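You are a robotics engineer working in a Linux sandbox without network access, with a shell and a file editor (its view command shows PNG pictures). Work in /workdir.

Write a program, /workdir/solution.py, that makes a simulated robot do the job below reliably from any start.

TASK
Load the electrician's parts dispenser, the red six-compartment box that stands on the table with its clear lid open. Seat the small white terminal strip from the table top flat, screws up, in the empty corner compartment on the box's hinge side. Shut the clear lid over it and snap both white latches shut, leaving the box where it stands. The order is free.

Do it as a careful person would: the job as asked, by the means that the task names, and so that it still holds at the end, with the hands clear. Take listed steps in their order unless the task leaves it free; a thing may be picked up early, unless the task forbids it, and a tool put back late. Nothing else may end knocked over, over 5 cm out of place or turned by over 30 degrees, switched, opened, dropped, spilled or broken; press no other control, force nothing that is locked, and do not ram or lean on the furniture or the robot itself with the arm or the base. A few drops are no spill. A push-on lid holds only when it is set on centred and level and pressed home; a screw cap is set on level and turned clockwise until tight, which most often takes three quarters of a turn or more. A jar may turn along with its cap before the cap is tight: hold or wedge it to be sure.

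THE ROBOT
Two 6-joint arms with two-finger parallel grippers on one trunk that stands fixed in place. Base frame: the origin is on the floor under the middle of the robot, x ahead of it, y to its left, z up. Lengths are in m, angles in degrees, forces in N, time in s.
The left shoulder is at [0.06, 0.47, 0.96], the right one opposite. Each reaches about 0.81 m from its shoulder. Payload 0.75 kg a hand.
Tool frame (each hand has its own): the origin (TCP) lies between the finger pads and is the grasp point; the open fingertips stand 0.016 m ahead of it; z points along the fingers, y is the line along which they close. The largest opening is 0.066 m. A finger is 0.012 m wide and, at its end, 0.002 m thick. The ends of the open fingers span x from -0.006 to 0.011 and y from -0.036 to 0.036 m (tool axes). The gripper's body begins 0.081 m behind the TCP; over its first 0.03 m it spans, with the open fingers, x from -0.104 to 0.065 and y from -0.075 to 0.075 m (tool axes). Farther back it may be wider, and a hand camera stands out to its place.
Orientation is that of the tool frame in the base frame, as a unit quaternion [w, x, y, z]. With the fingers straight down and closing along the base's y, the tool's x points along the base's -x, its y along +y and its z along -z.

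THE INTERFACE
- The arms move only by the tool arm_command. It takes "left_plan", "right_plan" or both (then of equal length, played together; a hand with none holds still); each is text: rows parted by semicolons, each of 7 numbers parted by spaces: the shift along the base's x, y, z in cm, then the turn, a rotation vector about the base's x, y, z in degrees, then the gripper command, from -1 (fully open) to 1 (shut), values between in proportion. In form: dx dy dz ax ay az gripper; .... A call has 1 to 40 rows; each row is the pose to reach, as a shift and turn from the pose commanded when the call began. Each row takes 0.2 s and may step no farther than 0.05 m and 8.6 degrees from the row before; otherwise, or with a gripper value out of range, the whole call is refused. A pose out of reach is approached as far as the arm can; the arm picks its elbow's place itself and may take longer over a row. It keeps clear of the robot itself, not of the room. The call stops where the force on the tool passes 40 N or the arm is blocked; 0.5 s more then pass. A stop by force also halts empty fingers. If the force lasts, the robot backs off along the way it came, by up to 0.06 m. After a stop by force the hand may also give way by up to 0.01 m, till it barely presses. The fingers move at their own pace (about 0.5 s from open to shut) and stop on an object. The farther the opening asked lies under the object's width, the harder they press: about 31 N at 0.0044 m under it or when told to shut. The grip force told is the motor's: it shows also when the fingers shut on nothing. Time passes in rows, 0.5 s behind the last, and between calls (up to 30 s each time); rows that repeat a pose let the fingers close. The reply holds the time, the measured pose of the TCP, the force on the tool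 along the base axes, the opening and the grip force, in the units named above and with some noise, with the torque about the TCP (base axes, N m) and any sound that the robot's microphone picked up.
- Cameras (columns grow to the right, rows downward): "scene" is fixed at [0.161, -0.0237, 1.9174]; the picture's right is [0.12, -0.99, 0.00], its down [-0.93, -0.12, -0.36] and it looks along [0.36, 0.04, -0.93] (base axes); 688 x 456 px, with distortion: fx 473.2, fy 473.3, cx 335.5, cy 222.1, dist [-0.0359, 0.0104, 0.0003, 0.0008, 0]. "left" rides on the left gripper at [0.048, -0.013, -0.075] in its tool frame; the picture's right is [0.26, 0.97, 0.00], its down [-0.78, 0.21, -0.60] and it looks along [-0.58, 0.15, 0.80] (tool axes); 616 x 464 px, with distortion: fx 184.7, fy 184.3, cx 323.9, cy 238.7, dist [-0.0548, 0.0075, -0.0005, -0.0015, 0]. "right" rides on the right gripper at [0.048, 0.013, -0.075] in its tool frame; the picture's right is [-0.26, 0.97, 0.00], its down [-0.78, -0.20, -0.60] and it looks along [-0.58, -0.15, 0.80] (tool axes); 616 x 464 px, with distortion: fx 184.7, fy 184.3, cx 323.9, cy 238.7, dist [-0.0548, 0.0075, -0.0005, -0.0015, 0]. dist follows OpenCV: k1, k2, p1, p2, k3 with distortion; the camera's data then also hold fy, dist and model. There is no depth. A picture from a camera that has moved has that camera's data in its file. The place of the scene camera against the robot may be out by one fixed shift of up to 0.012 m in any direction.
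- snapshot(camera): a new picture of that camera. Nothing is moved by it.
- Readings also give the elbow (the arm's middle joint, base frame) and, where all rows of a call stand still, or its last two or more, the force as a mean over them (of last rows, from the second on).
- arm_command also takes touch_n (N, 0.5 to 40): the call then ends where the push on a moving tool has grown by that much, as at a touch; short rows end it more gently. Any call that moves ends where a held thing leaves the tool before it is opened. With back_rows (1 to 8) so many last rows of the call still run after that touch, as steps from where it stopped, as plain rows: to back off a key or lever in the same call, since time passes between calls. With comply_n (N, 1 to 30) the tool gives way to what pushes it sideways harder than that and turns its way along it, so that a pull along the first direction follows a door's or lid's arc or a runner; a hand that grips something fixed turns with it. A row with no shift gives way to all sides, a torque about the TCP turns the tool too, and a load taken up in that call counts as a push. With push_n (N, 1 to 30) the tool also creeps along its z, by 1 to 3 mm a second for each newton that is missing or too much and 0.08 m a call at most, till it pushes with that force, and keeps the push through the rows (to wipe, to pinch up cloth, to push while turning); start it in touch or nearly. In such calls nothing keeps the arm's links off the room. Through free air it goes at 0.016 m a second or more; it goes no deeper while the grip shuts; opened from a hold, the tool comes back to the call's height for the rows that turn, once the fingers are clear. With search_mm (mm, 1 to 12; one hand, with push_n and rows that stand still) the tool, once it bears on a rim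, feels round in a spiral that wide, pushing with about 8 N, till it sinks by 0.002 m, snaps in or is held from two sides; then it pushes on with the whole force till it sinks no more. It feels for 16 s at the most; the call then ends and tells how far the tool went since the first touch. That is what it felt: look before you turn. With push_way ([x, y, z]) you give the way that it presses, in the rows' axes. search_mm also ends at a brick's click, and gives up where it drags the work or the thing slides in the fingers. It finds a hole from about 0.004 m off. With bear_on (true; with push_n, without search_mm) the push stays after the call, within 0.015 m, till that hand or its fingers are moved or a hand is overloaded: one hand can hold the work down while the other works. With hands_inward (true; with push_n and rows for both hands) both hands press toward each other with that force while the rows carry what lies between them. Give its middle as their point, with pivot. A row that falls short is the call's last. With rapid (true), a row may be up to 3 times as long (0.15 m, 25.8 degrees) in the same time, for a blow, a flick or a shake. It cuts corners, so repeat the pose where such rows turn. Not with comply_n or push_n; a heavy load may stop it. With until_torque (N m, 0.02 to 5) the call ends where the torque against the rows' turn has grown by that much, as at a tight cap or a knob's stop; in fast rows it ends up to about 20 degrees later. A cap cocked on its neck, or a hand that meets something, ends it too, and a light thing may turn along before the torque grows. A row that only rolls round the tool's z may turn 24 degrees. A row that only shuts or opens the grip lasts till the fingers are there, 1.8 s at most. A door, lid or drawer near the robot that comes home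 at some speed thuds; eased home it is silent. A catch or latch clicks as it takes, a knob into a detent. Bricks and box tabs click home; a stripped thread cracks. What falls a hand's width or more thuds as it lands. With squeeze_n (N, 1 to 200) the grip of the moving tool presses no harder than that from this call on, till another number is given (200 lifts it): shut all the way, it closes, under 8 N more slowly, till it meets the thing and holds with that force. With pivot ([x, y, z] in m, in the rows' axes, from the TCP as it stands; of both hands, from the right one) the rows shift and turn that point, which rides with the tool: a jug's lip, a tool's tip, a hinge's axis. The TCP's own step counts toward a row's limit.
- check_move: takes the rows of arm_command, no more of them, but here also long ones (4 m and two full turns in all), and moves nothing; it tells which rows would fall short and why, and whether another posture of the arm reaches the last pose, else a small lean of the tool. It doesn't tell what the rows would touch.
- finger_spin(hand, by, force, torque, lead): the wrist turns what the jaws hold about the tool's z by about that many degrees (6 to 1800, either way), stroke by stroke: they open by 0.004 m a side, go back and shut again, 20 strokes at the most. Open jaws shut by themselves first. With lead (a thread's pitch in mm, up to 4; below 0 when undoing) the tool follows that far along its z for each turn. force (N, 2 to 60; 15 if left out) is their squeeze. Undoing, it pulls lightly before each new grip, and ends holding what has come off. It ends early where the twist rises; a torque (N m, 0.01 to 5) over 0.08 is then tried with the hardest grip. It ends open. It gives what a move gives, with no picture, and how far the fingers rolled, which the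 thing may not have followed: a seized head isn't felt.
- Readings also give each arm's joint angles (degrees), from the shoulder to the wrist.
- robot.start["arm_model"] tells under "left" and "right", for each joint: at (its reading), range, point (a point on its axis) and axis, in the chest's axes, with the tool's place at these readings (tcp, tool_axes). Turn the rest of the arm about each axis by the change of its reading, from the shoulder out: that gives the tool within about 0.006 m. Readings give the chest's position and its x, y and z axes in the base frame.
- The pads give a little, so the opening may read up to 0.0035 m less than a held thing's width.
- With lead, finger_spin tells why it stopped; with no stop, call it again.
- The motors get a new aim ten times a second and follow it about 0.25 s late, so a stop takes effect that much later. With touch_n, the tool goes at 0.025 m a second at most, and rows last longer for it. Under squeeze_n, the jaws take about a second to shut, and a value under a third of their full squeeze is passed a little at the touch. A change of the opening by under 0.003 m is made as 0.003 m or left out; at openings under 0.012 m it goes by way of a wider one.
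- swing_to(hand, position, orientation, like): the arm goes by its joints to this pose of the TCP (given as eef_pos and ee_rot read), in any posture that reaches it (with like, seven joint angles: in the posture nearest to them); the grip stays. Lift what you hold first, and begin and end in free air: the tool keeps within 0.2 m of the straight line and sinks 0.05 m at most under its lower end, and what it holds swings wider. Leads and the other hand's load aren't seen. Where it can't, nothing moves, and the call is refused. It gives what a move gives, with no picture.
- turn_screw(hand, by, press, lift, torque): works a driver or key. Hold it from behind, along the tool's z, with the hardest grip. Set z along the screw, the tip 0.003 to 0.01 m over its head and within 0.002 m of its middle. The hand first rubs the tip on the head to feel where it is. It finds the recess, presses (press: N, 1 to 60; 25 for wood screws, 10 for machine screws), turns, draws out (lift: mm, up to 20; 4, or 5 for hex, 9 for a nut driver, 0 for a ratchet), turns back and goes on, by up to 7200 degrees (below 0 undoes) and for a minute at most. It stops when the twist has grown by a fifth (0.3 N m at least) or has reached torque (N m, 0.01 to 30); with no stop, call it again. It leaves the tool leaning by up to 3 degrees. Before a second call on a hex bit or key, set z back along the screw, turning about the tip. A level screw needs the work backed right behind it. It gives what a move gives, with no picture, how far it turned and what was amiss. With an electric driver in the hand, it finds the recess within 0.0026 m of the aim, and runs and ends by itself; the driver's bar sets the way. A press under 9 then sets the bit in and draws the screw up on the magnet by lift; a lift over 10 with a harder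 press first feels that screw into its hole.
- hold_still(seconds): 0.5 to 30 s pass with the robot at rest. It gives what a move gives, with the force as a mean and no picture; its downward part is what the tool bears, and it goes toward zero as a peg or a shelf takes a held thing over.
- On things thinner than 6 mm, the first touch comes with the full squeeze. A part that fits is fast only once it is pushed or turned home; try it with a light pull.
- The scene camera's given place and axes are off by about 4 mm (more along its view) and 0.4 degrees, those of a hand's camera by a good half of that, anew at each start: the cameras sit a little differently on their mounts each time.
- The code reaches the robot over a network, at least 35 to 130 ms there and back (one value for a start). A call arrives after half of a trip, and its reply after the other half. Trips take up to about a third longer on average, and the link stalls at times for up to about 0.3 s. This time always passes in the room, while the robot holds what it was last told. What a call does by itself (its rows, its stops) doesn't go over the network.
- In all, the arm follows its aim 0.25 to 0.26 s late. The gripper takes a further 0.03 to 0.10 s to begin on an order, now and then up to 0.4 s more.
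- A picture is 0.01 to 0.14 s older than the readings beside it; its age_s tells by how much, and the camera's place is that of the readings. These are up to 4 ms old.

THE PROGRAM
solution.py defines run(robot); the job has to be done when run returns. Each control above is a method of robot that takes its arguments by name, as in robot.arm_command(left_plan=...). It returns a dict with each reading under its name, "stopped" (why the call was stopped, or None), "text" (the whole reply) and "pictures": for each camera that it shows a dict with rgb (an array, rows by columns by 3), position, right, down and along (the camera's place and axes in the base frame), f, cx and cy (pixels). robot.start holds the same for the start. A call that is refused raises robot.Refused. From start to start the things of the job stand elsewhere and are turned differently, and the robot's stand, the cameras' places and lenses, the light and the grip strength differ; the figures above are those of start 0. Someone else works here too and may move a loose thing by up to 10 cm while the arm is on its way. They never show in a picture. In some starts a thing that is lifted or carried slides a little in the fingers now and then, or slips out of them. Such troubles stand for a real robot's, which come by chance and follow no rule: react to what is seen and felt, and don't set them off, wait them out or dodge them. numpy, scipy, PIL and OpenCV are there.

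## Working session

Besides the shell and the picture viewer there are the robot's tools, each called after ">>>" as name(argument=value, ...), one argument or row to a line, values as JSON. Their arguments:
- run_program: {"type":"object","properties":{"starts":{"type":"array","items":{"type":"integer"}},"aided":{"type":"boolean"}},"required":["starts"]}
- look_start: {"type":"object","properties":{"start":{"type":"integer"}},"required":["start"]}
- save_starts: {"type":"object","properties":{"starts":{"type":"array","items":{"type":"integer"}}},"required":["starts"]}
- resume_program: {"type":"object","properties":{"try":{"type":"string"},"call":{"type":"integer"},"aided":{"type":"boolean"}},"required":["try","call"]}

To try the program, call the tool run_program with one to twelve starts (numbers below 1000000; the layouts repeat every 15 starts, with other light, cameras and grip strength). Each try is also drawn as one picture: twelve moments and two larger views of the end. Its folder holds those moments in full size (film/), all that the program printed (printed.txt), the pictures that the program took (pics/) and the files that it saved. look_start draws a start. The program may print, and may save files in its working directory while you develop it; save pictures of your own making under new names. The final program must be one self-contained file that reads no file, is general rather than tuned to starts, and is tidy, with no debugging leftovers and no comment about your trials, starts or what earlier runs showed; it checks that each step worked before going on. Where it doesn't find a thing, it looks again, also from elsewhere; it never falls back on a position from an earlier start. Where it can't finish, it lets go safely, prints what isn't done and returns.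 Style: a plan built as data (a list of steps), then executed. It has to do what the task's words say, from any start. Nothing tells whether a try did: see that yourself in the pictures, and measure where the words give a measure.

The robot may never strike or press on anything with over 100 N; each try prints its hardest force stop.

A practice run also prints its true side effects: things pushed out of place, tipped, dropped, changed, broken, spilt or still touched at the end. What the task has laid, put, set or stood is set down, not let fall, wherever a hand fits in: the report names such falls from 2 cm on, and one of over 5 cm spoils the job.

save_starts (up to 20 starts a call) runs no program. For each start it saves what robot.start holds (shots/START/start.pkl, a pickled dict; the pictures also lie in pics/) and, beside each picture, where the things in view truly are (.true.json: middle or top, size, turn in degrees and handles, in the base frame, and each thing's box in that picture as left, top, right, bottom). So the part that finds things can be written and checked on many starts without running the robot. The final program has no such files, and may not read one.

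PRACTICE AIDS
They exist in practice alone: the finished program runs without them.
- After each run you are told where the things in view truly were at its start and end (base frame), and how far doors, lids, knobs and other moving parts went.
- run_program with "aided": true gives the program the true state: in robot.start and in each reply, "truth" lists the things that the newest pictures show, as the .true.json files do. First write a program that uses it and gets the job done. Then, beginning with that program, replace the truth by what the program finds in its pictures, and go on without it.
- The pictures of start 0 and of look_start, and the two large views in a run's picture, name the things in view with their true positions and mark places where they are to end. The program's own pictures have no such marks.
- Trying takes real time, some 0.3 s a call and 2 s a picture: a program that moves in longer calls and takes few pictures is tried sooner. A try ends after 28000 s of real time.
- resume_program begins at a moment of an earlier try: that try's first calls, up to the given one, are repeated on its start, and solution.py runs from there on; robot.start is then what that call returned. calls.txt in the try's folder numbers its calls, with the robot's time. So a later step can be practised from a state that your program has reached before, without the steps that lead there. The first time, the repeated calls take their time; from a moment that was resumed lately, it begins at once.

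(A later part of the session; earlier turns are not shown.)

```bash
cd /workdir; ls; ls src dev runs; cat src/p1_head.py
```

```text
crop.py
dev
mont.py
pics
runs
shots
solution.py
src
start0
summ.py
dev:
an1.py
an10.py
an11.py
an12.py
an13.py
an2.py
an3.py
an4.py
an5.py
an6.py
an7.py
an8.py
an9.py
base.py
boxfit.py
ctl.py
e1.py
e10.py
e11.py
e2.py
e3.py
e4.py
e5.py
e6.py
e7.py
e8.py
e9.py
fing.py
lay.py
mk.sh
t1.py
tv.py
vis.py

runs:
002_start0
003_start0
004_start0
005_start0
006_start0
007_start0
008_start0
009_start0
010_start0
011_start0
012_start0
013_start0

src:
p1_head.py
p2_vision.py
"""Load the parts dispenser: seat the terminal strip, shut the lid and snap both latches.

The scene camera tells roughly where things are. Every contact is then aimed with a hand
camera, from the posture in which it is made, because the arms' readings are only approximate.
Lengths are in m, angles in degrees, forces in N.
"""
import itertools

import cv2
import numpy as np
from scipy.ndimage import gaussian_filter, map_coordinates
from scipy.optimize import least_squares
from scipy.spatial.transform import Rotation

# The box. Origin in the middle of the rim, x toward the hinge, z up.
BOX_X, BOX_Y, BOX_HEIGHT = .07, .1, .04
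WALL, DIVIDER, DIVIDER_Y = .0027, .0013, .0326
CELL_X, CELL_Y, CELL_HALF, FLOOR = .0343, .0656, .032, -.038
HINGE, LID_LENGTH, LID_TOP = np.array([.071, 0, .0015]), .145, .005
LATCH_X, LATCH_Y, LATCH_Z = -.0705, .062, -.018
PLATE_RADIUS, PLATE_LIP = .027, .007

# The strip. Origin in the middle of its screw heads, x along it, z up.
STRIP_LENGTH, STRIP_WIDTH, STRIP_HEIGHT = .06, .018, .015
PITCH, ROW_GAP = .01, .0106
SCREWS = np.array([[(i - 2.5) * PITCH, s * ROW_GAP / 2, 0] for i in range(6) for s in (-1, 1)])

# The gripper, in the tool frame.
FULL_OPENING = .066
TIP = np.array([.0024, 0, .016])
TIP_CORNER = np.array([-.0022, 0, .016])

UP = np.array([0., 0., 1.])


class Trouble(Exception):
    """A step did not work; it may be tried again."""


# ---------------------------------------------------------------- geometry

def norm(v):
    return float(np.linalg.norm(v))


def unit(v):
    return np.asarray(v, float) / norm(v)


def turn(vector):
    return Rotation.from_rotvec(np.radians(vector)).as_matrix()


def turn_of(R):
    return np.degrees(Rotation.from_matrix(R).as_rotvec())


def about(axis, angle):
    """Rotation about the x, y or z axis."""
    i, j = {'x': (1, 2), 'y': (2, 0), 'z': (0, 1)}[axis]
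    R = np.eye(3)
    R[i, i] = R[j, j] = np.cos(np.radians(angle))
    R[j, i] = np.sin(np.radians(angle))
    R[i, j] = -R[j, i]
    return R


def heading(v):
    return float(np.degrees(np.arctan2(v[1], v[0])))


def wrap(angle):
    return (angle + 180) % 360 - 180


def angle_between(a, b):
    return float(np.degrees(np.arccos(np.clip(unit(a) @ unit(b), -1, 1))))


def leaning(azimuth, tilt):
    """Tool orientation with the fingertips leaning toward an azimuth and the camera ahead."""
    return about('z', azimuth) @ about('y', -tilt) @ about('x', 180)


class Pose:
    def __init__(self, p=(0, 0, 0), R=np.eye(3)):
        self.p, self.R = np.array(p, float), R

    def __matmul__(self, other):
        if isinstance(other, Pose):
            return Pose(self @ other.p, self.R @ other.R)
        return self.p + np.asarray(other, float) @ self.R.T

    def inverse(self):
        return Pose(-self.p @ self.R, self.R.T)

    def shifted(self, shift):
        return Pose(self.p + shift, self.R)

    def nudged(self, change):
        return Pose(self.p + change[:3], turn(change[3:]) @ self.R)

    def change_to(self, other):
        return np.r_[other.p - self.p, turn_of(other.R @ self.R.T)]

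    def steps_to(self, other, step, turn_step):
        change = self.change_to(other)
        count = int(max(norm(change[:3]) / step, norm(change[3:]) / turn_step)) + 1
        return [self.nudged(change * k / count) for k in range(1, count + 1)]


def tool_at(point, R, part=TIP):
    """The tool pose that brings a part of the gripper to a point."""
    return Pose(point - R @ part, R)
```

```bash
cd /workdir; cat src/p2_vision.py
```

```text
# ---------------------------------------------------------------- pictures

class View:
    """A picture, balanced for brightness and colour cast, with its camera."""

    def __init__(self, picture):
        rgb = np.asarray(picture['rgb'], np.float32)
        light = rgb.mean(2)
        grey = (np.ptp(rgb, axis=2) < .4 * light) & (light > np.percentile(light, 55))
        self.rgb = rgb * (165 / np.median(rgb[grey], axis=0))
        self.red, self.green, self.blue = (self.rgb[..., k].copy() for k in range(3))
        self.size = np.array(light.shape[::-1])
        axes = np.array([picture['right'], picture['down'], picture['along']], float).T
        left, _, right = np.linalg.svd(axes)
        self.camera = Pose(picture['position'], left @ right)
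        self.focal = np.array([picture['f'], picture.get('fy', picture['f'])], float)
        self.centre = np.array([picture['cx'], picture['cy']], float)
        self.distortion = np.array(picture.get('dist', np.zeros(5)), float)

    def project(self, points):
        local = self.camera.inverse() @ points
        x, y = (np.clip(local[..., k] / np.maximum(local[..., 2], 1e-3), -3, 3) for k in (0, 1))
        k1, k2, p1, p2, k3 = self.distortion
        r = x * x + y * y
        scale = 1 + r * (k1 + r * (k2 + r * k3))
        return self.centre + self.focal * np.stack(
            [x * scale + 2 * p1 * x * y + p2 * (r + 2 * x * x),
             y * scale + 2 * p2 * x * y + p1 * (r + 2 * y * y)], -1)

    def rays(self, pixels):
        ideal = (np.asarray(pixels, float).reshape(-1, 1, 2) - self.centre) / self.focal
        flat = cv2.undistortPoints(ideal, np.eye(3), self.distortion).reshape(-1, 2)
        return np.c_[flat, np.ones(len(flat))] @ self.camera.R.T

    def shows(self, pixels):
        return ((pixels > 4) & (pixels < self.size - 5)).all(-1)

    def at(self, image, points):
        return sample(image, self.project(points))

    def normals(self, points, along, outward):
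        """Pixels of edge points, and the edges' outward normals in the picture."""
        pixels = self.project(points)
        normals = (self.project(points + along * 1e-3) - pixels) @ [[0, -1], [1, 0]]
        normals /= np.linalg.norm(normals, axis=1, keepdims=True) + 1e-9
        side = ((self.project(points + outward * 1e-3) - pixels) * normals).sum(1)
        return pixels, normals * np.sign(side)[:, None]


def sample(image, pixels):
    return map_coordinates(image, [pixels[..., 1], pixels[..., 0]], order=1, mode='nearest')


def peak_offsets(profiles, index):
    """Where each profile's peak lies between its samples."""
    rows, index = np.arange(len(index)), np.clip(index, 1, profiles.shape[1] - 2)
    a, b, c = (profiles[rows, index + k] for k in (-1, 0, 1))
    return index + np.clip((a - c) / (2 * (a - 2 * b + c) - 1e-9), -1, 1)


def solve_pose(pose, residuals, noise, prior, spread):
    """One robust Gauss-Newton step toward small residuals, held near a prior pose."""
    steps = np.repeat([1e-4, .05], 3)
    start = residuals(pose)
    slopes = np.stack([(residuals(pose.nudged(e * steps)) - start) / (e @ steps) for e in np.eye(6)], 1)
    pull, offset, change = np.diag(np.asarray(spread, float) ** -2), prior.change_to(pose), np.zeros(6)
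    for _ in range(6):
        weights = 1 / (noise ** 2 + (start + slopes @ change) ** 2) / 4
        change = -np.linalg.solve(slopes.T @ (slopes * weights[:, None]) + pull,
                                  slopes.T @ (weights * start) + pull @ offset)
    return pose.nudged(change)


# ---------------------------------------------------------------- the hand camera's mount

def finger_outline():
    """Points on the outline of the open fingers, the edges' directions and ways out of the finger."""
    edges, half = [], FULL_OPENING / 2
    for s in (-1, 1):
        edges += [([x, s * half, TIP[2]], [1, 0, 0], [0, 0, 1]) for x in np.linspace(0, .005, 6)]
        for start, along, outward in (([-.0022, s * half, TIP[2]], [-.366, s * .102, -1], [-1, 0, 0]),
                                      ([.007, s * (half + .0042), TIP[2]], [.21, s * .4, -1], [1, 0, 0])):
            edges += [(start + d * np.array(along), along, outward) for d in np.linspace(.003, .022, 10)]
    return (np.array(column, float) for column in zip(*edges))


def measure_mount(view, tool):
    """How far the camera sits from its given place (tool frame), told by the open fingers; or None."""
    points, along, _ = finger_outline()
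    inside = np.c_[np.full(len(points), TIP[0]), np.sign(points[:, 1]) * .034, np.full(len(points), .004)]
    points, light = tool @ points, view.rgb.mean(2)
    pixels, normals = view.normals(points, along @ tool.R.T, points - tool @ inside)
    across, deep = np.arange(-.008, .0081, .001), np.arange(-.014, .0141, .002)
    shifts = np.array(list(itertools.product(across, across, deep))) @ view.camera.R.T
    trials = view.project(points - shifts[:, None])
    contrast = sample(light, trials + 2.5 * normals) - sample(light, trials - 2.5 * normals)
    shift = shifts[np.clip(contrast, -20, 60).sum(1).argmax()]
    for reach in (3, 2, 2):
        pixels, span = view.project(points - shift), np.arange(-reach - 1.5, reach + 1.51, .25)
        profiles = sample(light, pixels[:, None] + normals[:, None] * span[:, None])
        rises = gaussian_filter(profiles[:, 8:] - profiles[:, :-8], (0, 2))
        found = pixels + normals * (span[4] + .25 * peak_offsets(rises, rises.argmax(1)))[:, None]
        clear = rises.max(1) > 8
        if clear.sum() < 35:
            return None
        fit = least_squares(lambda mm: ((view.project(points - mm / 1e3) - found) * normals).sum(1)[clear],
                            shift * 1e3, loss='cauchy', f_scale=.4)
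        shift = fit.x / 1e3
    return shift @ tool.R if (abs(fit.fun) < .5).sum() >= 38 else None


# ---------------------------------------------------------------- finding the box

RIM, FOOT, INNER = range(3)


def box_edges():
    """Points on the box's edges, with their outward normals and kinds."""
    edges = []

    def add(start, end, normal, kind, count):
        edges.extend((point, normal, kind) for point in np.linspace(start, end, count))

    x, y = BOX_X - .009, BOX_Y - .009
    add([BOX_X, -.038, 0], [BOX_X, .038, 0], [1, 0, 0], RIM, 18)
    add([-BOX_X, -y, 0], [-BOX_X, y, 0], [-1, 0, 0], RIM, 36)
    for s in (-1, 1):
        add([BOX_X, s * .082, 0], [BOX_X, s * y, 0], [1, 0, 0], RIM, 3)
        add([-x, s * BOX_Y, 0], [x, s * BOX_Y, 0], [0, s, 0], RIM, 26)
        foot_x, foot_y = s * (BOX_X - .0008), s * (BOX_Y - .0008)
        add([foot_x, -y, -BOX_HEIGHT], [foot_x, y, -BOX_HEIGHT], [s, 0, 0], FOOT, 36)
        add([-x, foot_y, -BOX_HEIGHT], [x, foot_y, -BOX_HEIGHT], [0, s, 0], FOOT, 26)
        for a, b in ((-y, -DIVIDER_Y - .005), (-DIVIDER_Y + .005, DIVIDER_Y - .005), (DIVIDER_Y + .005, y)):
            add([s * DIVIDER, a, -.0005], [s * DIVIDER, b, -.0005], [s, 0, 0], INNER, 10)
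            add([s * (BOX_X - WALL), a, 0], [s * (BOX_X - WALL), b, 0], [-s, 0, 0], INNER, 10)
        for a, b in ((-x, -.005), (.005, x)):
            for line in (s * DIVIDER - DIVIDER_Y, s * DIVIDER + DIVIDER_Y):
                add([a, line, -.0005], [b, line, -.0005], [0, s, 0], INNER, 10)
            add([a, s * (BOX_Y - WALL), 0], [b, s * (BOX_Y - WALL), 0], [0, -s, 0], INNER, 10)
    return [np.array(column, float) for column in zip(*edges)]


BOX_EDGES = box_edges()


def visible_edges(view, box):
    """The edge points that stand out against something else as seen from this camera."""
    points, outward, kinds = BOX_EDGES
    sight = box.inverse() @ view.camera.p - points
    facing = (sight * outward).sum(1) / np.linalg.norm(sight, axis=1)
    pixels, normals = view.normals(box @ points, np.cross(UP, outward) @ box.R.T, outward @ box.R.T)
    keep = np.where(kinds == FOOT, facing > .03, facing < 0) & view.shows(pixels)
    keep &= (box @ points - view.camera.p) @ view.camera.R[:, 2] > .02
    return points[keep], kinds[keep], pixels[keep], normals[keep]


def match_edges(view, kinds, pixels, normals, reach):
    """Seek, across each edge, the place where the red falls off."""
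    span = np.arange(-reach - 2, reach + 2.01, .5)
    across = pixels[:, None] + normals[:, None] * span[:, None]
    red, green = sample(view.red, across), sample(view.green, across)
    excess = red - green
    redness = excess / (red + green + 10)
    inside, outside, fall = redness[:, 1:-7], redness[:, 8:], excess[:, 3:-5] - excess[:, 5:-3]
    outline = (outside < .55 * inside) & (outside < .2) & (green[:, 8:] > 45)
    merit = fall * (inside > .12) * np.where(kinds[:, None] == INNER, outside > .08, outline)
    best = (np.minimum(merit, 30 + .1 * merit) * (1 - .3 * abs(span[4:-4]) / reach)).argmax(1)
    found = pixels + normals * (span[4] + .5 * peak_offsets(fall, best))[:, None]
    return found, merit[np.arange(len(best)), best] > 5


def refine_box(view, guess, reaches):
    """The box pose that fits the picture's edges, and how many outer and inner edge points agree."""
    box = guess
    for reach in reaches:
        points, kinds, pixels, normals = visible_edges(view, box)
        found, good = match_edges(view, kinds, pixels, normals, reach)
        if good.sum() < 20:
            return guess, 0, 0

        def residuals(pose):
            return ((view.project(pose @ points[good]) - found[good]) * normals[good]).sum(1)

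        box = solve_pose(box, residuals, .25 * reach, guess, [.03] * 3 + [8] * 3)
    agree = kinds[good][abs(residuals(box)) < 1]
    return box, int((agree != INNER).sum()), int((agree == INNER).sum())


def best_fit(fits):
    fits = [fit for fit in fits if fit[1] >= 25 and fit[2] >= 20]
    return max(fits, key=lambda fit: fit[1] + fit[2])[0] if fits else None


def track_box(view, guess):
    """The box near where it is expected, or None."""
    _, _, pixels, normals = visible_edges(view, guess)
    if len(pixels) < 40:
        return None
    down, right = np.gradient(gaussian_filter(np.clip(view.red - view.green, 0, 110), 2))
    shifts = np.array(list(itertools.product(np.arange(-60., 61, 3), repeat=2)))
    trials = pixels + shifts[:, None]
    scores = -(sample(right, trials) * normals[:, 0] + sample(down, trials) * normals[:, 1]).sum(1)
    guesses = [guess]
    for _ in range(4):
        shift = shifts[scores.argmax()]
        scores[np.linalg.norm(shifts - shift, axis=1) < 10] = -np.inf
        expected, seen = view.rays([pixels.mean(0), pixels.mean(0) + shift])
        swivel = turn(unit(np.cross(expected, seen) + 1e-12) * angle_between(expected, seen))
        guesses.append(Pose(view.camera.p, swivel) @ guess.shifted(-view.camera.p))
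    return best_fit(refine_box(view, pose, (14, 10, 7, 5, 3, 3, 2, 2)) for pose in guesses)


def hinge_side_merit(view, box):
    """High where the red hinge lugs lie on the +x side and the white latches on the -x side."""
    ys = [s * LATCH_Y + d for s in (-1, 1) for d in (-.008, 0, .008)]
    lugs = view.at(view.red - view.green, box @ [[BOX_X + .004, y, 0] for y in ys]).mean()
    plates = max(view.at(view.blue, box @ [latch_point(y, angle, -.004) for y in ys]).mean()
                 for angle in (0, 20, 45))
    return lugs + plates


def search_box(view):
    """The box anywhere in a picture taken from above, or None."""
    excess = view.red - view.green - np.maximum(view.green - view.blue, 0)
    mask = (gaussian_filter(excess, 1) > 6 + .07 * (view.red + view.green)).astype(np.uint8)
    mask = cv2.morphologyEx(mask, cv2.MORPH_CLOSE, np.ones((7, 7)))
    blobs = cv2.findContours(mask, cv2.RETR_EXTERNAL, cv2.CHAIN_APPROX_SIMPLE)[0]
    fits = []
    for blob in sorted(blobs, key=cv2.contourArea)[-4:]:
        rays = view.rays(cv2.convexHull(blob))
        if cv2.contourArea(blob) < 600 or rays[:, 2].max() > -.1:
            continue
        middle, sides, angle = cv2.minAreaRect((rays[:, :2] / -rays[:, 2:]).astype(np.float32))
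        yaw = angle + (90 if sides[0] > sides[1] else 0)
        for length, flip in itertools.product((1, 1.05, 1.1), (0, 180)):
            drop = 2 * BOX_Y * length / max(sides)
            guess = Pose(view.camera.p + drop * np.r_[middle, -1], about('z', yaw + flip))
            fits.append(refine_box(view, guess, (9, 7, 5, 4, 3, 2, 2)))
    box = best_fit(fits)
    if box is None:
        return None
    box = max((box, box @ Pose(R=about('z', 180))), key=lambda pose: hinge_side_merit(view, pose))
    return refine_box(view, box, (3, 2, 2))[0]


def latch_point(y, angle, inward):
    """A point on the top of a latch's plate, in the box frame."""
    return np.array([LATCH_X, y, LATCH_Z]) + about('y', -angle) @ [inward, 0, PLATE_RADIUS]


# ---------------------------------------------------------------- finding the strip

def search_strip(view, image, plane, reach, heights=(0,), yaws=range(0, 180, 5)):
    """The best match for the grid of screws in an image, on or near a plane: its pose and score."""
    cell = .001
    span = np.arange(-reach - .035, reach + .035, cell)
    flat = np.stack(np.meshgrid(span, span, [0], indexing='ij'), -1)[:, :, 0]
    gaps = np.array([[(i - 2) * PITCH, y, 0] for i in range(5) for y in (-ROW_GAP / 2, 0, ROW_GAP / 2)])
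    margin, best = int(.03 / cell), (plane, -np.inf)
    for height in heights:
        pixels = view.project(plane @ (flat + height * UP)).astype(np.float32)
        top = cv2.remap(image, pixels[..., 0], pixels[..., 1], cv2.INTER_LINEAR)
        spots = cv2.GaussianBlur(top, (0, 0), .0016 / cell) - cv2.GaussianBlur(top, (0, 0), .0035 / cell)
        spots = np.tanh(spots / .03) * view.shows(pixels).astype(np.float32)

        def mean_at(points):
            corners = np.rint(points[:, :2] / cell).astype(int) + margin
            count = len(span) - 2 * margin
            return sum(spots[i:i + count, j:j + count] for i, j in corners) / len(points)

        for yaw in yaws:
            R = about('z', yaw)
            scores = mean_at(SCREWS @ R.T) - mean_at(gaps @ R.T)
            i, j = np.unravel_index(scores.argmax(), scores.shape)
            if scores[i, j] > best[1]:
                best = plane @ Pose([span[i + margin], span[j + margin], height], R), float(scores[i, j])
    return best


def towers(view):
    """An image in which the white screw towers stand out from afar."""
    return np.log(view.red + view.green + 30)


def brass(view):
    """An image in which the screw heads stand out from near by."""
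    return np.log((np.minimum(view.red, view.green) + 20) / (view.blue + 20))


def refine_strip(view, guess):
    """The strip pose that fits the screw heads, and how many of them agree."""
    image, strip = brass(view), guess
    span = np.arange(-.004, .0041, .0004)
    patch = np.array([[x, y, 0] for x in span for y in span if np.hypot(x, y) < .0041])
    for noise in (1.5, .8, .4, .3, .3):
        points = strip @ (SCREWS[:, None] + patch)
        values = view.at(image, points)
        low, high = np.percentile(values, 20, axis=1), values.max(1)
        weights = np.maximum(values - (.6 * low + .4 * high)[:, None], 1e-6)
        found = view.project((points * weights[..., None]).sum(1) / weights.sum(1)[:, None])
        good = (high - low > max(.06, .4 * np.median(high - low))) & view.shows(found)
        if good.sum() < 6:
            return guess, 0

        def residuals(pose):
            return (view.project(pose @ SCREWS[good]) - found[good]).ravel()

        strip = solve_pose(strip, residuals, noise / 2, guess, [.02] * 3 + [5] * 3)
    return strip, int((np.linalg.norm(residuals(strip).reshape(-1, 2), axis=1) < 1).sum())


def track_strip(view, guess, reach, yaws=range(0, 180, 5)):
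    """The strip, screws up, near where a hand camera expects it; or None."""
    rough, _ = search_strip(view, brass(view), guess, reach, np.arange(-.024, .025, .008), yaws)
    strip, _ = refine_strip(view, rough)
    fits = [refine_strip(view, strip @ Pose([k * PITCH, 0, 0])) for k in (0, -1, 1)]
    strip, count = max(fits, key=lambda fit: fit[1])
    return strip if count >= 10 else None
```

```bash
cd /workdir/dev; cat base.py ctl.py; cat tv.py t1.py
```

```text
import numpy as np, pickle, time
import cv2
from scipy.spatial.transform import Rotation as Rot
np.set_printoptions(precision=4,suppress=True,linewidth=160)
def unit(v):
    v=np.asarray(v,float); return v/np.linalg.norm(v)
def rv(v): return Rot.from_rotvec(np.radians(v)).as_matrix()
def torv(R): return np.degrees(Rot.from_matrix(R).as_rotvec())
def q2R(q): return Rot.from_quat([q[1],q[2],q[3],q[0]]).as_matrix()
def R2q(R): return np.roll(Rot.from_matrix(R).as_quat(),1)
def Ry(a):
    c,s=np.cos(np.radians(a)),np.sin(np.radians(a)); return np.array([[c,0,s],[0,1,0],[-s,0,c]])
def Rz(a):
    c,s=np.cos(np.radians(a)),np.sin(np.radians(a)); return np.array([[c,-s,0],[s,c,0],[0,0,1]])
def Rx(a):
    c,s=np.cos(np.radians(a)),np.sin(np.radians(a)); return np.array([[1,0,0],[0,c,-s],[0,s,c]])
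DOWN=np.diag([-1.,1.,-1.])
def ori(az,tilt,roll=0):
    return Rz(az)@Ry(-tilt)@DOWN@Rz(roll)
SG={'left':-1,'right':1}
L1,L2,L3,OFF=np.hypot(.3,.06),.3,.1997,np.degrees(np.arctan(.2))
def sh(h): return np.array([.06,-.47*SG[h],.96])
def fk(h,q):
    s=SG[h]; A=Rz(s*q[0]); F=A@Ry(q[1]+q[2]); R=F@Rz(s*q[3])@Ry(q[4])@Rz(s*q[5])
    return sh(h)+L1*(A@Ry(q[1]+OFF))[:,2]+L2*F[:,2]+L3*R[:,2],R
def ik(h,p,R,flip=False):
    s=SG[h]; w=p-L3*R[:,2]-sh(h); d=np.linalg.norm(w)
    if d>L1+L2: return None
    a=np.degrees(np.arctan2(w[1],w[0])); el=np.degrees(np.arctan2(np.hypot(w[0],w[1]),w[2]))
    up=el-np.degrees(np.arccos((L1*L1+d*d-L2*L2)/(2*L1*d))); fo=el+np.degrees(np.arccos((L2*L2+d*d-L1*L1)/(2*L2*d)))
    M=(Rz(a)@Ry(fo)).T@R; k=-1 if flip else 1
    b=k*np.degrees(np.arccos(np.clip(M[2,2],-1,1)))
    return np.array([s*a,up-OFF,fo-up+OFF,s*np.degrees(np.arctan2(k*M[1,2],k*M[0,2])),b,s*np.degrees(np.arctan2(k*M[2,1],-k*M[2,0]))])
class Bot:
    def __init__(s,robot):
        s.r=robot; s.last=robot.start; s.grip={'left':-1,'right':-1}; s.log=[]; s.n=0
        s.cmd={h:s.pose(h) for h in SG}
        s.keep('start',robot.start)
    def keep(s,tag,rep,**ex):
        if 'left_eef_pos' in rep: s.last=rep
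        d=dict(rep); d['cmd']=dict(s.cmd); d['read']={k:v for k,v in s.last.items() if k!='pictures'}; d.update(ex)
        s.log.append((tag,d))
    def save(s):
        pickle.dump(s.log,open('log.pkl','wb'))
    def pose(s,h): return np.array(s.last[h+'_eef_pos']),q2R(s.last[h+'_ee_rot'])
    def q(s,h): return np.delete(s.last[h+'_joint angles'],2)
    def rows(s,dp,dr,g,step=0.03,astep=7,hold=0):
        n=max(1,int(np.ceil(max(np.linalg.norm(dp)/step,np.linalg.norm(dr)/astep))))
        f=[(i+1)/n for i in range(n)]+[1]*hold
        return ';'.join(' '.join('%.3f'%x for x in [*(dp*100*t),*(dr*t),g]) for t in f)
    def shift(s,h,dp,dr=(0,0,0),g=None,step=0.03,hold=0,tag='',**kw):
        if g is not None: s.grip[h]=g
        dp=np.array(dp,float); dr=np.array(dr,float)
        rep=s.r.arm_command(**{h+'_plan':s.rows(dp,dr,s.grip[h],step,hold=hold)},**kw)
        s.cmd[h]=(s.cmd[h][0]+dp,rv(dr)@s.cmd[h][1])
        s.keep(tag,rep,hand=h); s.show(h,tag); return rep
    def to(s,h,p,R=None,**kw):
        p0,R0=s.cmd[h]
        if R is None: R=R0
        return s.shift(h,np.array(p)-p0,torv(R@R0.T),**kw)
    def go(s,h,p,R=None,**kw):
        p0,R0=s.pose(h)
        if R is None: R=R0
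        return s.shift(h,np.array(p)-p0,torv(R@R0.T),**kw)
    def swing(s,h,p,R,tag=''):
        q=ik(h,np.array(p),R)
        rep=s.r.swing_to(hand=h,position=[float(x) for x in p],orientation=[float(x) for x in R2q(R)],like=[float(x) for x in np.insert(q,2,0)])
        s.cmd[h]=(np.array(p),R); s.keep(tag,rep,hand=h); s.show(h,tag); return rep
    def show(s,h,tag=''):
        r=s.last
        ex=[l for l in r['text'].split('\n') if not l.startswith(('time_s','left_','right_','chest','left joints','right joints'))]
        print(len(s.log)-1,tag,h[0],'t',r['time_s'],r[h+'_eef_pos'],'lag',np.round((s.pose(h)[0]-s.cmd[h][0])*1000,1),'F',r[h+'_contact_force'],'w',r[h+'_gripper_width'],'q',s.q(h),r['stopped'] or '',ex or '')
    def snap(s,c,tag=''):
        rep=s.r.snapshot(camera=c); s.keep('snap '+c+' '+tag,rep)
        return rep['pictures'][c]
    def truth(s,name):
        for tag,d in s.log[::-1]:
            for x in d.get('truth') or []:
                if x['name']==name: return x
from fing import *
def slerp(A,B,t): return rv(torv(B@A.T)*t)@A
def jac(h,q):
    p=fk(h,q)[0]; return np.stack([(fk(h,q+e*.01)[0]-p)/np.radians(.01) for e in np.eye(6)],1)
STIFF=np.array([4,4,4,1,1.5,1])
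class Arm:
    TOL=np.array([.05,.12,.12,.1,.12,.2])
    def __init__(s,bot,h):
        s.b=bot; s.h=h; s.Q=np.eye(3); s.adapt=np.zeros((2,6)); s.mount=np.zeros(3); s.load=np.zeros(6)
    def read(s): return s.b.pose(s.h)
    def pose(s):
        p,R=s.read(); return p,s.Q@R
    def ik(s,p,R): return ik(s.h,p,s.Q.T@R)
    def lead(s,q,way):
        r=np.hypot(*(fk(s.h,q)[0]-sh(s.h))[:2])
        mid=np.array([0,-.3-1.85*r,-.55,0,0,0]); half=np.array([.18,.35+1.3*r,.45,.17,.3,.3])
        return mid+way*half+np.where(way>0,s.adapt[1],s.adapt[0])
    def rows(s,path,press=0,tag='',**kw):
        "one row for each (position, rotation, opening)"
        b=s.b; h=s.h; qc=ik(h,*b.cmd[h])-s.load; ref=s.ik(*s.pose()); way=np.zeros(6); p0,R0=b.cmd[h]; out=[]; l0=s.load
        for k,(p,R,w) in enumerate(path):
            q=s.ik(p,R); go=abs(q-ref)>s.TOL; way=np.where(go,np.sign(q-ref),way); ref=np.where(go,q,ref)
            qc=np.where(way!=0,q+s.lead(q,way),qc); l=-press*jac(h,q)[2]/STIFF; s.load=l0+(l-l0)*min(1,(k+1)/min(3,len(path))); b.cmd[h]=pc,Rc=fk(h,qc+s.load); b.grip[h]=gw(w)
            out.append(' '.join('%.3f'%x for x in [*((pc-p0)*100),*torv(Rc@R0.T),b.grip[h]]))
        r=b.r.arm_command(**{h+'_plan':';'.join(out)},**kw); b.keep(tag,r,hand=h)
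        a,B=s.pose(); ex=[l for l in r['text'].split('\n') if not l.startswith(('time_s','left_','right_','chest','left joints','right joints'))]
        print(len(b.log)-1,tag,h[0],r['time_s'],'err',np.round((a-p)*1000,1),np.round(torv(B@R.T),1),'dq',(qc+s.load-s.ik(a,B)).round(1),'F',r[h+'_contact_force'],'w',r[h+'_gripper_width'],r[h+'_gripper_force'],r['stopped'] or '',ex or '')
        return r
    def follow(s,path,g=None,step=.02,astep=5,hold=0,learn=True,tag='',**kw):
        b=s.b; h=s.h
        if g is not None: b.grip[h]=g
        poses=[s.pose()]
        for p,R in path:
            p0,R0=poses[-1]; n=max(1,int(np.ceil(max(np.linalg.norm(p-p0)/step,np.linalg.norm(torv(R@R0.T))/astep))))
            poses+=[(p0+(p-p0)*t,slerp(R0,R,t)) for t in np.arange(1,n+1)/n]
        Q=[s.ik(p,R) for p,R in poses]
        assert all(q is not None for q in Q),'out of reach'
        qc=ik(h,*b.cmd[h])-s.load; s.load=np.zeros(6); cmds=[]; ref=Q[0].copy(); way=np.zeros(6)
        for k,q in enumerate(Q[1:]):
            go=abs(q-ref)>s.TOL; way=np.where(go,np.sign(q-ref),way); ref=np.where(go,q,ref)
            qc=np.where(way!=0,q+s.lead(q,way),qc); cmds.append(fk(h,qc))
        cmds+=[cmds[-1]]*hold
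        for a in range(0,len(cmds),40):
            p0,R0=b.cmd[h]; part=cmds[a:a+40]
            plan=';'.join(' '.join('%.3f'%x for x in [*((p-p0)*100),*torv(R@R0.T),b.grip[h]]) for p,R in part)
            rep=b.r.arm_command(**{h+'_plan':plan},**kw); b.cmd[h]=part[-1]; b.keep(tag,rep,hand=h,way=way,goal=Q[-1])
            if rep['stopped']: break
        q=ik(h,*s.read())
        if rep['stopped'] and q is not None: b.cmd[h]=fk(h,q+s.lead(q,way))
        elif learn and q is not None:
            e=np.clip(Q[-1]-q,-.6,.6)*.6; s.adapt[1]+=e*(way>0); s.adapt[0]+=e*(way<0)
        p,R=s.pose(); r=rep
        ex=[l for l in r['text'].split('\n') if not l.startswith(('time_s','left_','right_','chest','left joints','right joints'))]
        print(len(b.log)-1,tag,h[0],r['time_s'],'err',np.round((p-poses[-1][0])*1000,1),np.round(torv(R@poses[-1][1].T),1),'F',r[h+'_contact_force'],'w',r[h+'_gripper_width'],r['stopped'] or '',ex or '')
        return rep
    def go(s,p,R=None,tol=None,**kw):
        if R is None: R=s.pose()[1]
        for _ in range(4):
            rep=s.follow([(np.array(p),R)],**kw)
            if tol is None or np.linalg.norm(s.pose()[0]-p)<tol: break
        return rep
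    def swing(s,p,R,tag='sw'): return s.b.swing(s.h,p,s.Q.T@R,tag)
    def view(s,mount=False):
        v=View(s.b.snap(s.h)); t,Rt=s.read()
        if mount:
            x,f=ffit(v,t,Rt,fmodel(FG)); s.mount=Rt.T@x; print('   mount',(s.mount*1000).round(1),(abs(f['r'])<.5).sum())
        v.c=t+s.Q@(v.c+Rt@s.mount-t); v.R=s.Q@v.R; return v
M=model(G)
def truebox(b):
    lid=b.truth('wiring compartment box lid'); l=b.truth('wiring compartment box left latch'); r=b.truth('wiring compartment box right latch')
    Y=unit(np.array(l['pivot'])-r['pivot']); m=(np.array(l['pivot'])+r['pivot'])/2; d=np.array(lid['pivot'])-m
    X=unit(d-Y*(d@Y)); R=np.c_[X,Y,np.cross(X,Y)]@Ry(7.9)
    return m+R@[.0695,0,.018],R
def state(b):
    o=[b.truth('wiring compartment box '+n)['now'] for n in ('lid','left latch','right latch')]
    p,R=truebox(b); print('      angles',o,'box',p.round(3),torv(R).round(1))
def lookbox(a,box,calib=False):
    v=a.view(calib and a.b.grip[a.h]==-1); p,R,f=fit(v,*box,M)
    print('   box fit',f['inl'],f['tot'],((p-box[0])*1000).round(1),torv(R@box[1].T).round(1))
    if calib:
        D=box[1]@R.T; t=a.read()[0]; a.Q=D@a.Q; p=t+D@(p-t); R=box[1]
    return p,R
def gw(w): return float(np.clip(1-2*w/.066,-1,1))
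import sys,pickle,glob,json,time
exec(open('/workdir/src/p1_head.py').read()+open('/workdir/src/p2_vision.py').read())
np.set_printoptions(precision=4,suppress=True,linewidth=170)
def things(k):
    T={}
    for f in glob.glob(f'/workdir/shots/{k}/pics/*.true.json'):
        for x in json.load(open(f))['things']: T[x['name']]=x
    return T
def logs(run,start='*'): return pickle.load(open(glob.glob(f'/workdir/runs/{run:03d}_start{start}')[0]+'/log.pkl','rb'))
def draw(v,P,img=None,col=(0,255,0),S=2,r=4):
    if img is None: img=cv2.resize(np.clip(v.rgb,0,255).astype(np.uint8),None,fx=S,fy=S,interpolation=cv2.INTER_CUBIC)
    for p in v.project(P): cv2.circle(img,(int((p[0]+.5)*S*4),int((p[1]+.5)*S*4)),r,col,-1,cv2.LINE_AA,2)
    return img
def savemont(ims,cols,out='/tmp/m.png'):
    h=max(i.shape[0] for i in ims); w=max(i.shape[1] for i in ims)
    W=np.zeros((h*((len(ims)+cols-1)//cols),w*cols,3),np.uint8)
    for k,i in enumerate(ims): W[k//cols*h:k//cols*h+i.shape[0],k%cols*w:k%cols*w+i.shape[1]]=i
    cv2.imwrite(out,W[...,::-1])
from tv import *
for k in sorted(int(x.split('/')[-1]) for x in glob.glob('/workdir/shots/*')):
    S=pickle.load(open(f'/workdir/shots/{k}/start.pkl','rb')); v=View(S['pictures']['scene']); T=things(k)
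    g=np.array(T['empty corner of the wiring compartment box']['top']); s=T['terminal strip']
    t=time.time(); box=search_box(v); t1=time.time()-t
    if box is None: print(k,'no box'); continue
    _,a,b=refine_box(v,box,(2,))
    m=hinge_side_merit(v,box)-hinge_side_merit(v,box@Pose(R=about('z',180)))
    plane=Pose(box.p+[0,0,-.049+.015]); t=time.time(); st,sc=search_strip(v,towers(v),plane,.42); t2=time.time()-t
    im=towers(v); uv=v.project(np.array(s['centre'])).astype(int); im[max(0,uv[1]-24):uv[1]+24,max(0,uv[0]-24):uv[0]+24]=np.median(im); f,sc2=search_strip(v,im,plane,.42)
    mo=[measure_mount(View(S['pictures'][h]),Pose(S[h+'_eef_pos'],Rotation.from_quat(np.roll(S[h+'_ee_rot'],-1)).as_matrix())) for h in('left','right')]
    print(k,S['chest position'][2],a,b,((box@[CELL_X,-CELL_Y,FLOOR]-g)*1000).round(),turn_of(box.R).round(1),'side',round(m),'| strip',((st.p-s['centre'])*1000).round(),round(wrap(2*(heading(st.R[:,0])-s['yaw']))/2),round(sc,2),round(sc2,2),'t',round(t1,1),round(t2,1),[None if m is None else (m*1000).round(1) for m in mo])
```

```bash
cd /workdir/dev; cat e5.py e10.py; cat lay.py; cat mk.sh
```

```text
def gw(w): return float(np.clip(1-2*w/.066,-1,1))
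def run(robot):
    b=Bot(robot); a=Arm(b,'left')
    try:
        box=truebox(b); state(b)
        pB,RB=box
        a.swing(pB+[-.11,.06,.14],ori(-48,33,180))
        pB,RB=box=lookbox(a,box,True)
        def lidpose(ang,off=0,y=.085,r=.115):
            Lr=Ry(ang); tip=pB+RB@(np.array([.071,0,.0015])+Lr@[-r,y,off])
            z=RB@ori(-68,68)[:,2]; n=RB@Lr[:,2]; yy=-unit(n-z*(n@z)); return tip-.016*z,np.c_[np.cross(yy,z),yy,z]
        p,R=lidpose(92); 
        a.go(pB+[-.06,.16,.16],g=gw(.044),tag='via',step=.03)
        a.go(p-R[:,2]*.06,R,tag='pre',step=.03,tol=.004); box=pB,RB=lookbox(a,box)
        a.go(*lidpose(92),tag='in',step=.01); state(b); b.snap('left')
        a.follow([lidpose(x) for x in (88,84,80)],g=gw(.024),step=.01,tag='80'); state(b)
        for lo,hi in ((75,55),(50,30),(25,15),(12,8)):
            a.follow([lidpose(x,.012+.0015) for x in np.arange(lo,hi-1,-4)],step=.01,tag=str(hi)); state(b)
        b.snap('left')
        a.follow([lidpose(8,.0135,y=.125)],step=.005,tag='out'); state(b); b.snap('left')
        p,R=a.pose(); a.go(p+[-.03,.02,.08],tag='up',step=.03,g=1)
        b.snap('scene'); state(b)
    finally: b.save()
R0=np.array([[0,-1,0],[-1,0,0],[0,0,-1.]]).T
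def run(robot):
    b=Bot(robot); a=Arm(b,'left'); b.grip['left']=1
    try:
        box=truebox(b); state(b)
        pB,RB=box
        def at(y,phi,w,x=-.044,z=.003,back=0):
            R=RB@Ry(-phi)@Rx(-27)@R0
            return pB+RB@[x,y,z]-R@[-.002,-w/2,.016+back],R,w
        a.swing(*at(-.04,25,.066,back=.08)[:2]); a.go(*a.pose(),g=-1,hold=3)
        pB,RB=box=lookbox(a,box,True)
        for y in (-.062,.062):
            a.go(*at(y,25,.066,back=.04)[:2],tag='pre'); pB,RB=box=lookbox(a,box)
            a.go(*at(y,25,.066,back=.008)[:2],tag='near',step=.006); pB,RB=box=lookbox(a,box); state(b)
            a.rows([at(y,25,.066,back=k) for k in(.005,.002,0)],tag='on'); state(b)
            for N in(3,6):
                a.rows([at(y,25,.066)]*3,press=N,tag='N%d'%N); state(b)
            b.snap('left')
            for phi,w in((25,.058),(21,.055),(17,.052),(14,.049),(12,.046),(10,.043),(9,.040),(8,.037),(8,.034)):
                a.rows([at(y,phi,w)]*2,press=6 if w>.05 else 10,tag='w%g'%w); state(b)
                if w in(.052,.043,.034): b.snap('left')
            a.rows([at(y,8,.034)]*3,tag='unload')
            a.rows([at(y,8,.05,x=-.040,back=k) for k in(.003,.006,.01,.02,.03,.04)],tag='off'); state(b); b.snap('left')
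            b.grip['left']=-1
    finally: b.save()
from ctl import *
import json
def things(k):
    T={}
    for f in glob.glob(f'/workdir/shots/{k}/pics/*.true.json'):
        for x in json.load(open(f))['things']: T[x['name']]=x
    return T
def mintilt(h,p,az):
    for t in range(0,70):
        q=ik(h,np.array(p),ori(az,t,180))
        if q is not None and q[2]>=18: return t
if __name__=='__main__':
  for k in range(15):
    T=things(k); s=T['terminal strip']; g=np.array(T['empty corner of the wiring compartment box']['top']); b=dict(centre=(g+[-.033,.065,.02]).round(3))
    c=np.array(s['centre']); d={h:c-sh(h) for h in SG}; az={h:np.degrees(np.arctan2(d[h][1],d[h][0])) for h in SG}
    gp=g+[.012,-.012,.022]; e=gp-sh('left')
    print(k,'box',b['centre'][:2],'strip',c[:2],'rel',(c-b['centre'])[:2],s['yaw'],'L',np.hypot(*d['left'][:2]).round(2),az['left'].round(),mintilt('left',c+[0,0,.014],az['left']),'R',np.hypot(*d['right'][:2]).round(2),az['right'].round(),mintilt('right',c+[0,0,.014],az['right']),'goal',np.hypot(*e[:2]).round(3),np.degrees(np.arctan2(e[1],e[0])).round(),mintilt('left',gp,-45))
#!/bin/bash
# join the development files into one program
for f in "$@"; do sed -e '/^from \(base\|vis\|boxfit\|strip\|fing\|ctl\) import/d' -e "/^if __name__/,\$d" $f; done > ../solution.py
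```

```bash
cd /workdir; python3 dev/lay.py 2>&1 || (cd dev; python3 lay.py); cat shots/0/pics/000_scene.true.json | head -c 5000; ls shots/0/pics
```

```text
0 box [0.583 0.124] strip [ 0.432 -0.13 ] rel [-0.151 -0.254] -64.0 L 0.71 -58.0 34 R 0.5 42.0 0 goal 0.708 -37.0 36
1 box [0.583 0.174] strip [ 0.451 -0.051] rel [-0.132 -0.225] -106.0 L 0.65 -53.0 18 R 0.57 47.0 0 goal 0.68 -33.0 27
2 box [0.533 0.074] strip [ 0.457 -0.187] rel [-0.076 -0.261] -127.0 L 0.77 -59.0 56 R 0.49 35.0 0 goal 0.701 -42.0 33
3 box [0.533 0.074] strip [ 0.555 -0.071] rel [ 0.022 -0.145] 39.0 L 0.73 -48.0 43 R 0.64 39.0 14 goal 0.701 -42.0 33
4 box [0.533 0.124] strip [ 0.538 -0.114] rel [ 0.005 -0.238] 38.0 L 0.75 -51.0 51 R 0.6 37.0 3 goal 0.669 -39.0 24
5 box [0.533 0.124] strip [ 0.487 -0.133] rel [-0.046 -0.257] -154.0 L 0.74 -55.0 45 R 0.54 38.0 0 goal 0.669 -39.0 24
6 box [0.533 0.124] strip [ 0.371 -0.033] rel [-0.162 -0.157] 119.0 L 0.59 -58.0 1 R 0.54 55.0 0 goal 0.669 -39.0 24
7 box [0.583 0.174] strip [0.442 0.083] rel [-0.141 -0.091] 139.0 L 0.54 -45.0 0 R 0.67 55.0 24 goal 0.68 -33.0 27
8 box [0.533 0.124] strip [ 0.554 -0.033] rel [ 0.021 -0.157] 1.0 L 0.71 -46.0 34 R 0.66 41.0 21 goal 0.669 -39.0 24
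9 box [0.533 0.074] strip [ 0.492 -0.152] rel [-0.041 -0.226] -125.0 L 0.76 -55.0 52 R 0.54 36.0 0 goal 0.701 -42.0 33
10 box [0.533 0.074] strip [ 0.602 -0.081] rel [ 0.069 -0.155] -162.0 L 0.77 -45.0 59 R 0.67 36.0 23 goal 0.701 -42.0 33
11 box [0.533 0.124] strip [ 0.498 -0.091] rel [-0.035 -0.215] 152.0 L 0.71 -52.0 36 R 0.58 41.0 0 goal 0.669 -39.0 24
12 box [0.583 0.174] strip [0.425 0.014] rel [-0.158 -0.16 ] 173.0 L 0.58 -51.0 0 R 0.61 53.0 6 goal 0.68 -33.0 27
13 box [0.533 0.124] strip [ 0.569 -0.049] rel [ 0.036 -0.173] 56.0 L 0.73 -46.0 41 R 0.66 40.0 21 goal 0.669 -39.0 24
14 box [0.533 0.224] strip [0.556 0.063] rel [ 0.023 -0.161] -113.0 L 0.64 -39.0 16 R 0.73 47.0 41 goal 0.61 -32.0 8
{"time_s": 0.0, "things": [{"name": "terminal strip", "centre": [0.432, -0.13, 0.887], "size": [0.06, 0.018, 0.015], "yaw": -64.0, "tilt": 0, "foot_top_z": [0.88, 0.895], "box": [386, 274, 413, 290]}, {"name": "empty corner of the wiring compartment box", "top": [0.616, 0.059, 0.888], "size": [0.056, 0.056], "yaw": -90.0}, {"name": "wiring compartment box lid", "centre": [0.67, 0.124, 0.995], "handles": [[0.68, 0.124, 1.072]], "moves": "turns", "axis": [-0.01, 1.0, 0.0], "pivot": [0.657, 0.124, 0.923], "now": 91.9, "shut_open": [0.0, 92.0], "box": [249, 125, 345, 175]}, {"name": "wiring compartment box left latch", "centre": [0.498, 0.185, 0.928], "handles": [[0.488, 0.185, 0.93]], "moves": "turns", "axis": [0.01, -1.0, 0.0], "pivot": [0.515, 0.185, 0.918], "now": 45.5, "shut_open": [0.0, 80.0], "box": [254, 226, 270, 238]}, {"name": "wiring compartment box right latch", "centre": [0.499, 0.061, 0.928], "handles": [[0.489, 0.061, 0.93]], "moves": "turns", "axis": [0.01, -1.0, 0.0], "pivot": [0.515, 0.061, 0.918], "now": 45.3, "shut_open": [0.0, 80.0], "box": [310, 232, 324,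 244]}, {"name": "voltage pen switch", "centre": [0.498, 0.322, 0.903], "handles": [[0.498, 0.322, 0.904]], "moves": "slides", "axis": [0.27, -0.96, -0.01], "now": 0.0, "shut_open": [0.0, 0.01]}, {"name": "voltage pen", "centre": [0.51, 0.281, 0.889], "size": [0.157, 0.02, 0.018], "yaw": -74.0, "tilt": 0, "foot_top_z": [0.88, 0.899], "box": [190, 220, 248, 233]}, {"name": "cartridge fuse", "centre": [0.548, 0.126, 0.899], "size": [0.038, 0.011, 0.009], "yaw": -87.0, "tilt": 6, "foot_top_z": [0.894, 0.904], "box": [284, 215, 302, 220]}, {"name": "wire connector", "centre": [0.553, 0.055, 0.9], "size": [0.024, 0.02, 0.012], "yaw": -97.0, "tilt": 6, "foot_top_z": [0.893, 0.907], "box": [318, 214, 330, 225]}, {"name": "wiring compartment box", "centre": [0.583, 0.124, 0.908], "size": [0.2, 0.14, 0.042], "yaw": -90.0, "tilt": 6, "foot_top_z": [0.88, 0.936], "box": [246, 166, 342, 237]}, {"name": "cartridge fuse", "centre": [0.617, 0.186, 0.892], "size": [0.038, 0.011, 0.009], "yaw": -88.0, "tilt": 6, "foot_top_z": [0.887, 0.897], "box": [264, 186, 281, 192]}, {"name": "wire connector", "centre": [0.617, 0.12, 0.893], "size": [0.024, 0.02, 0.012], "yaw": -86.0, "tilt": 6, "foot_top_z": [0.886, 0.9], "box": [295, 187, 306, 197]}]}000_left.json
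000_left.png
000_left.true.json
000_right.json
000_right.png
000_right.true.json
000_scene.json
000_scene.png
000_scene.true.json
```

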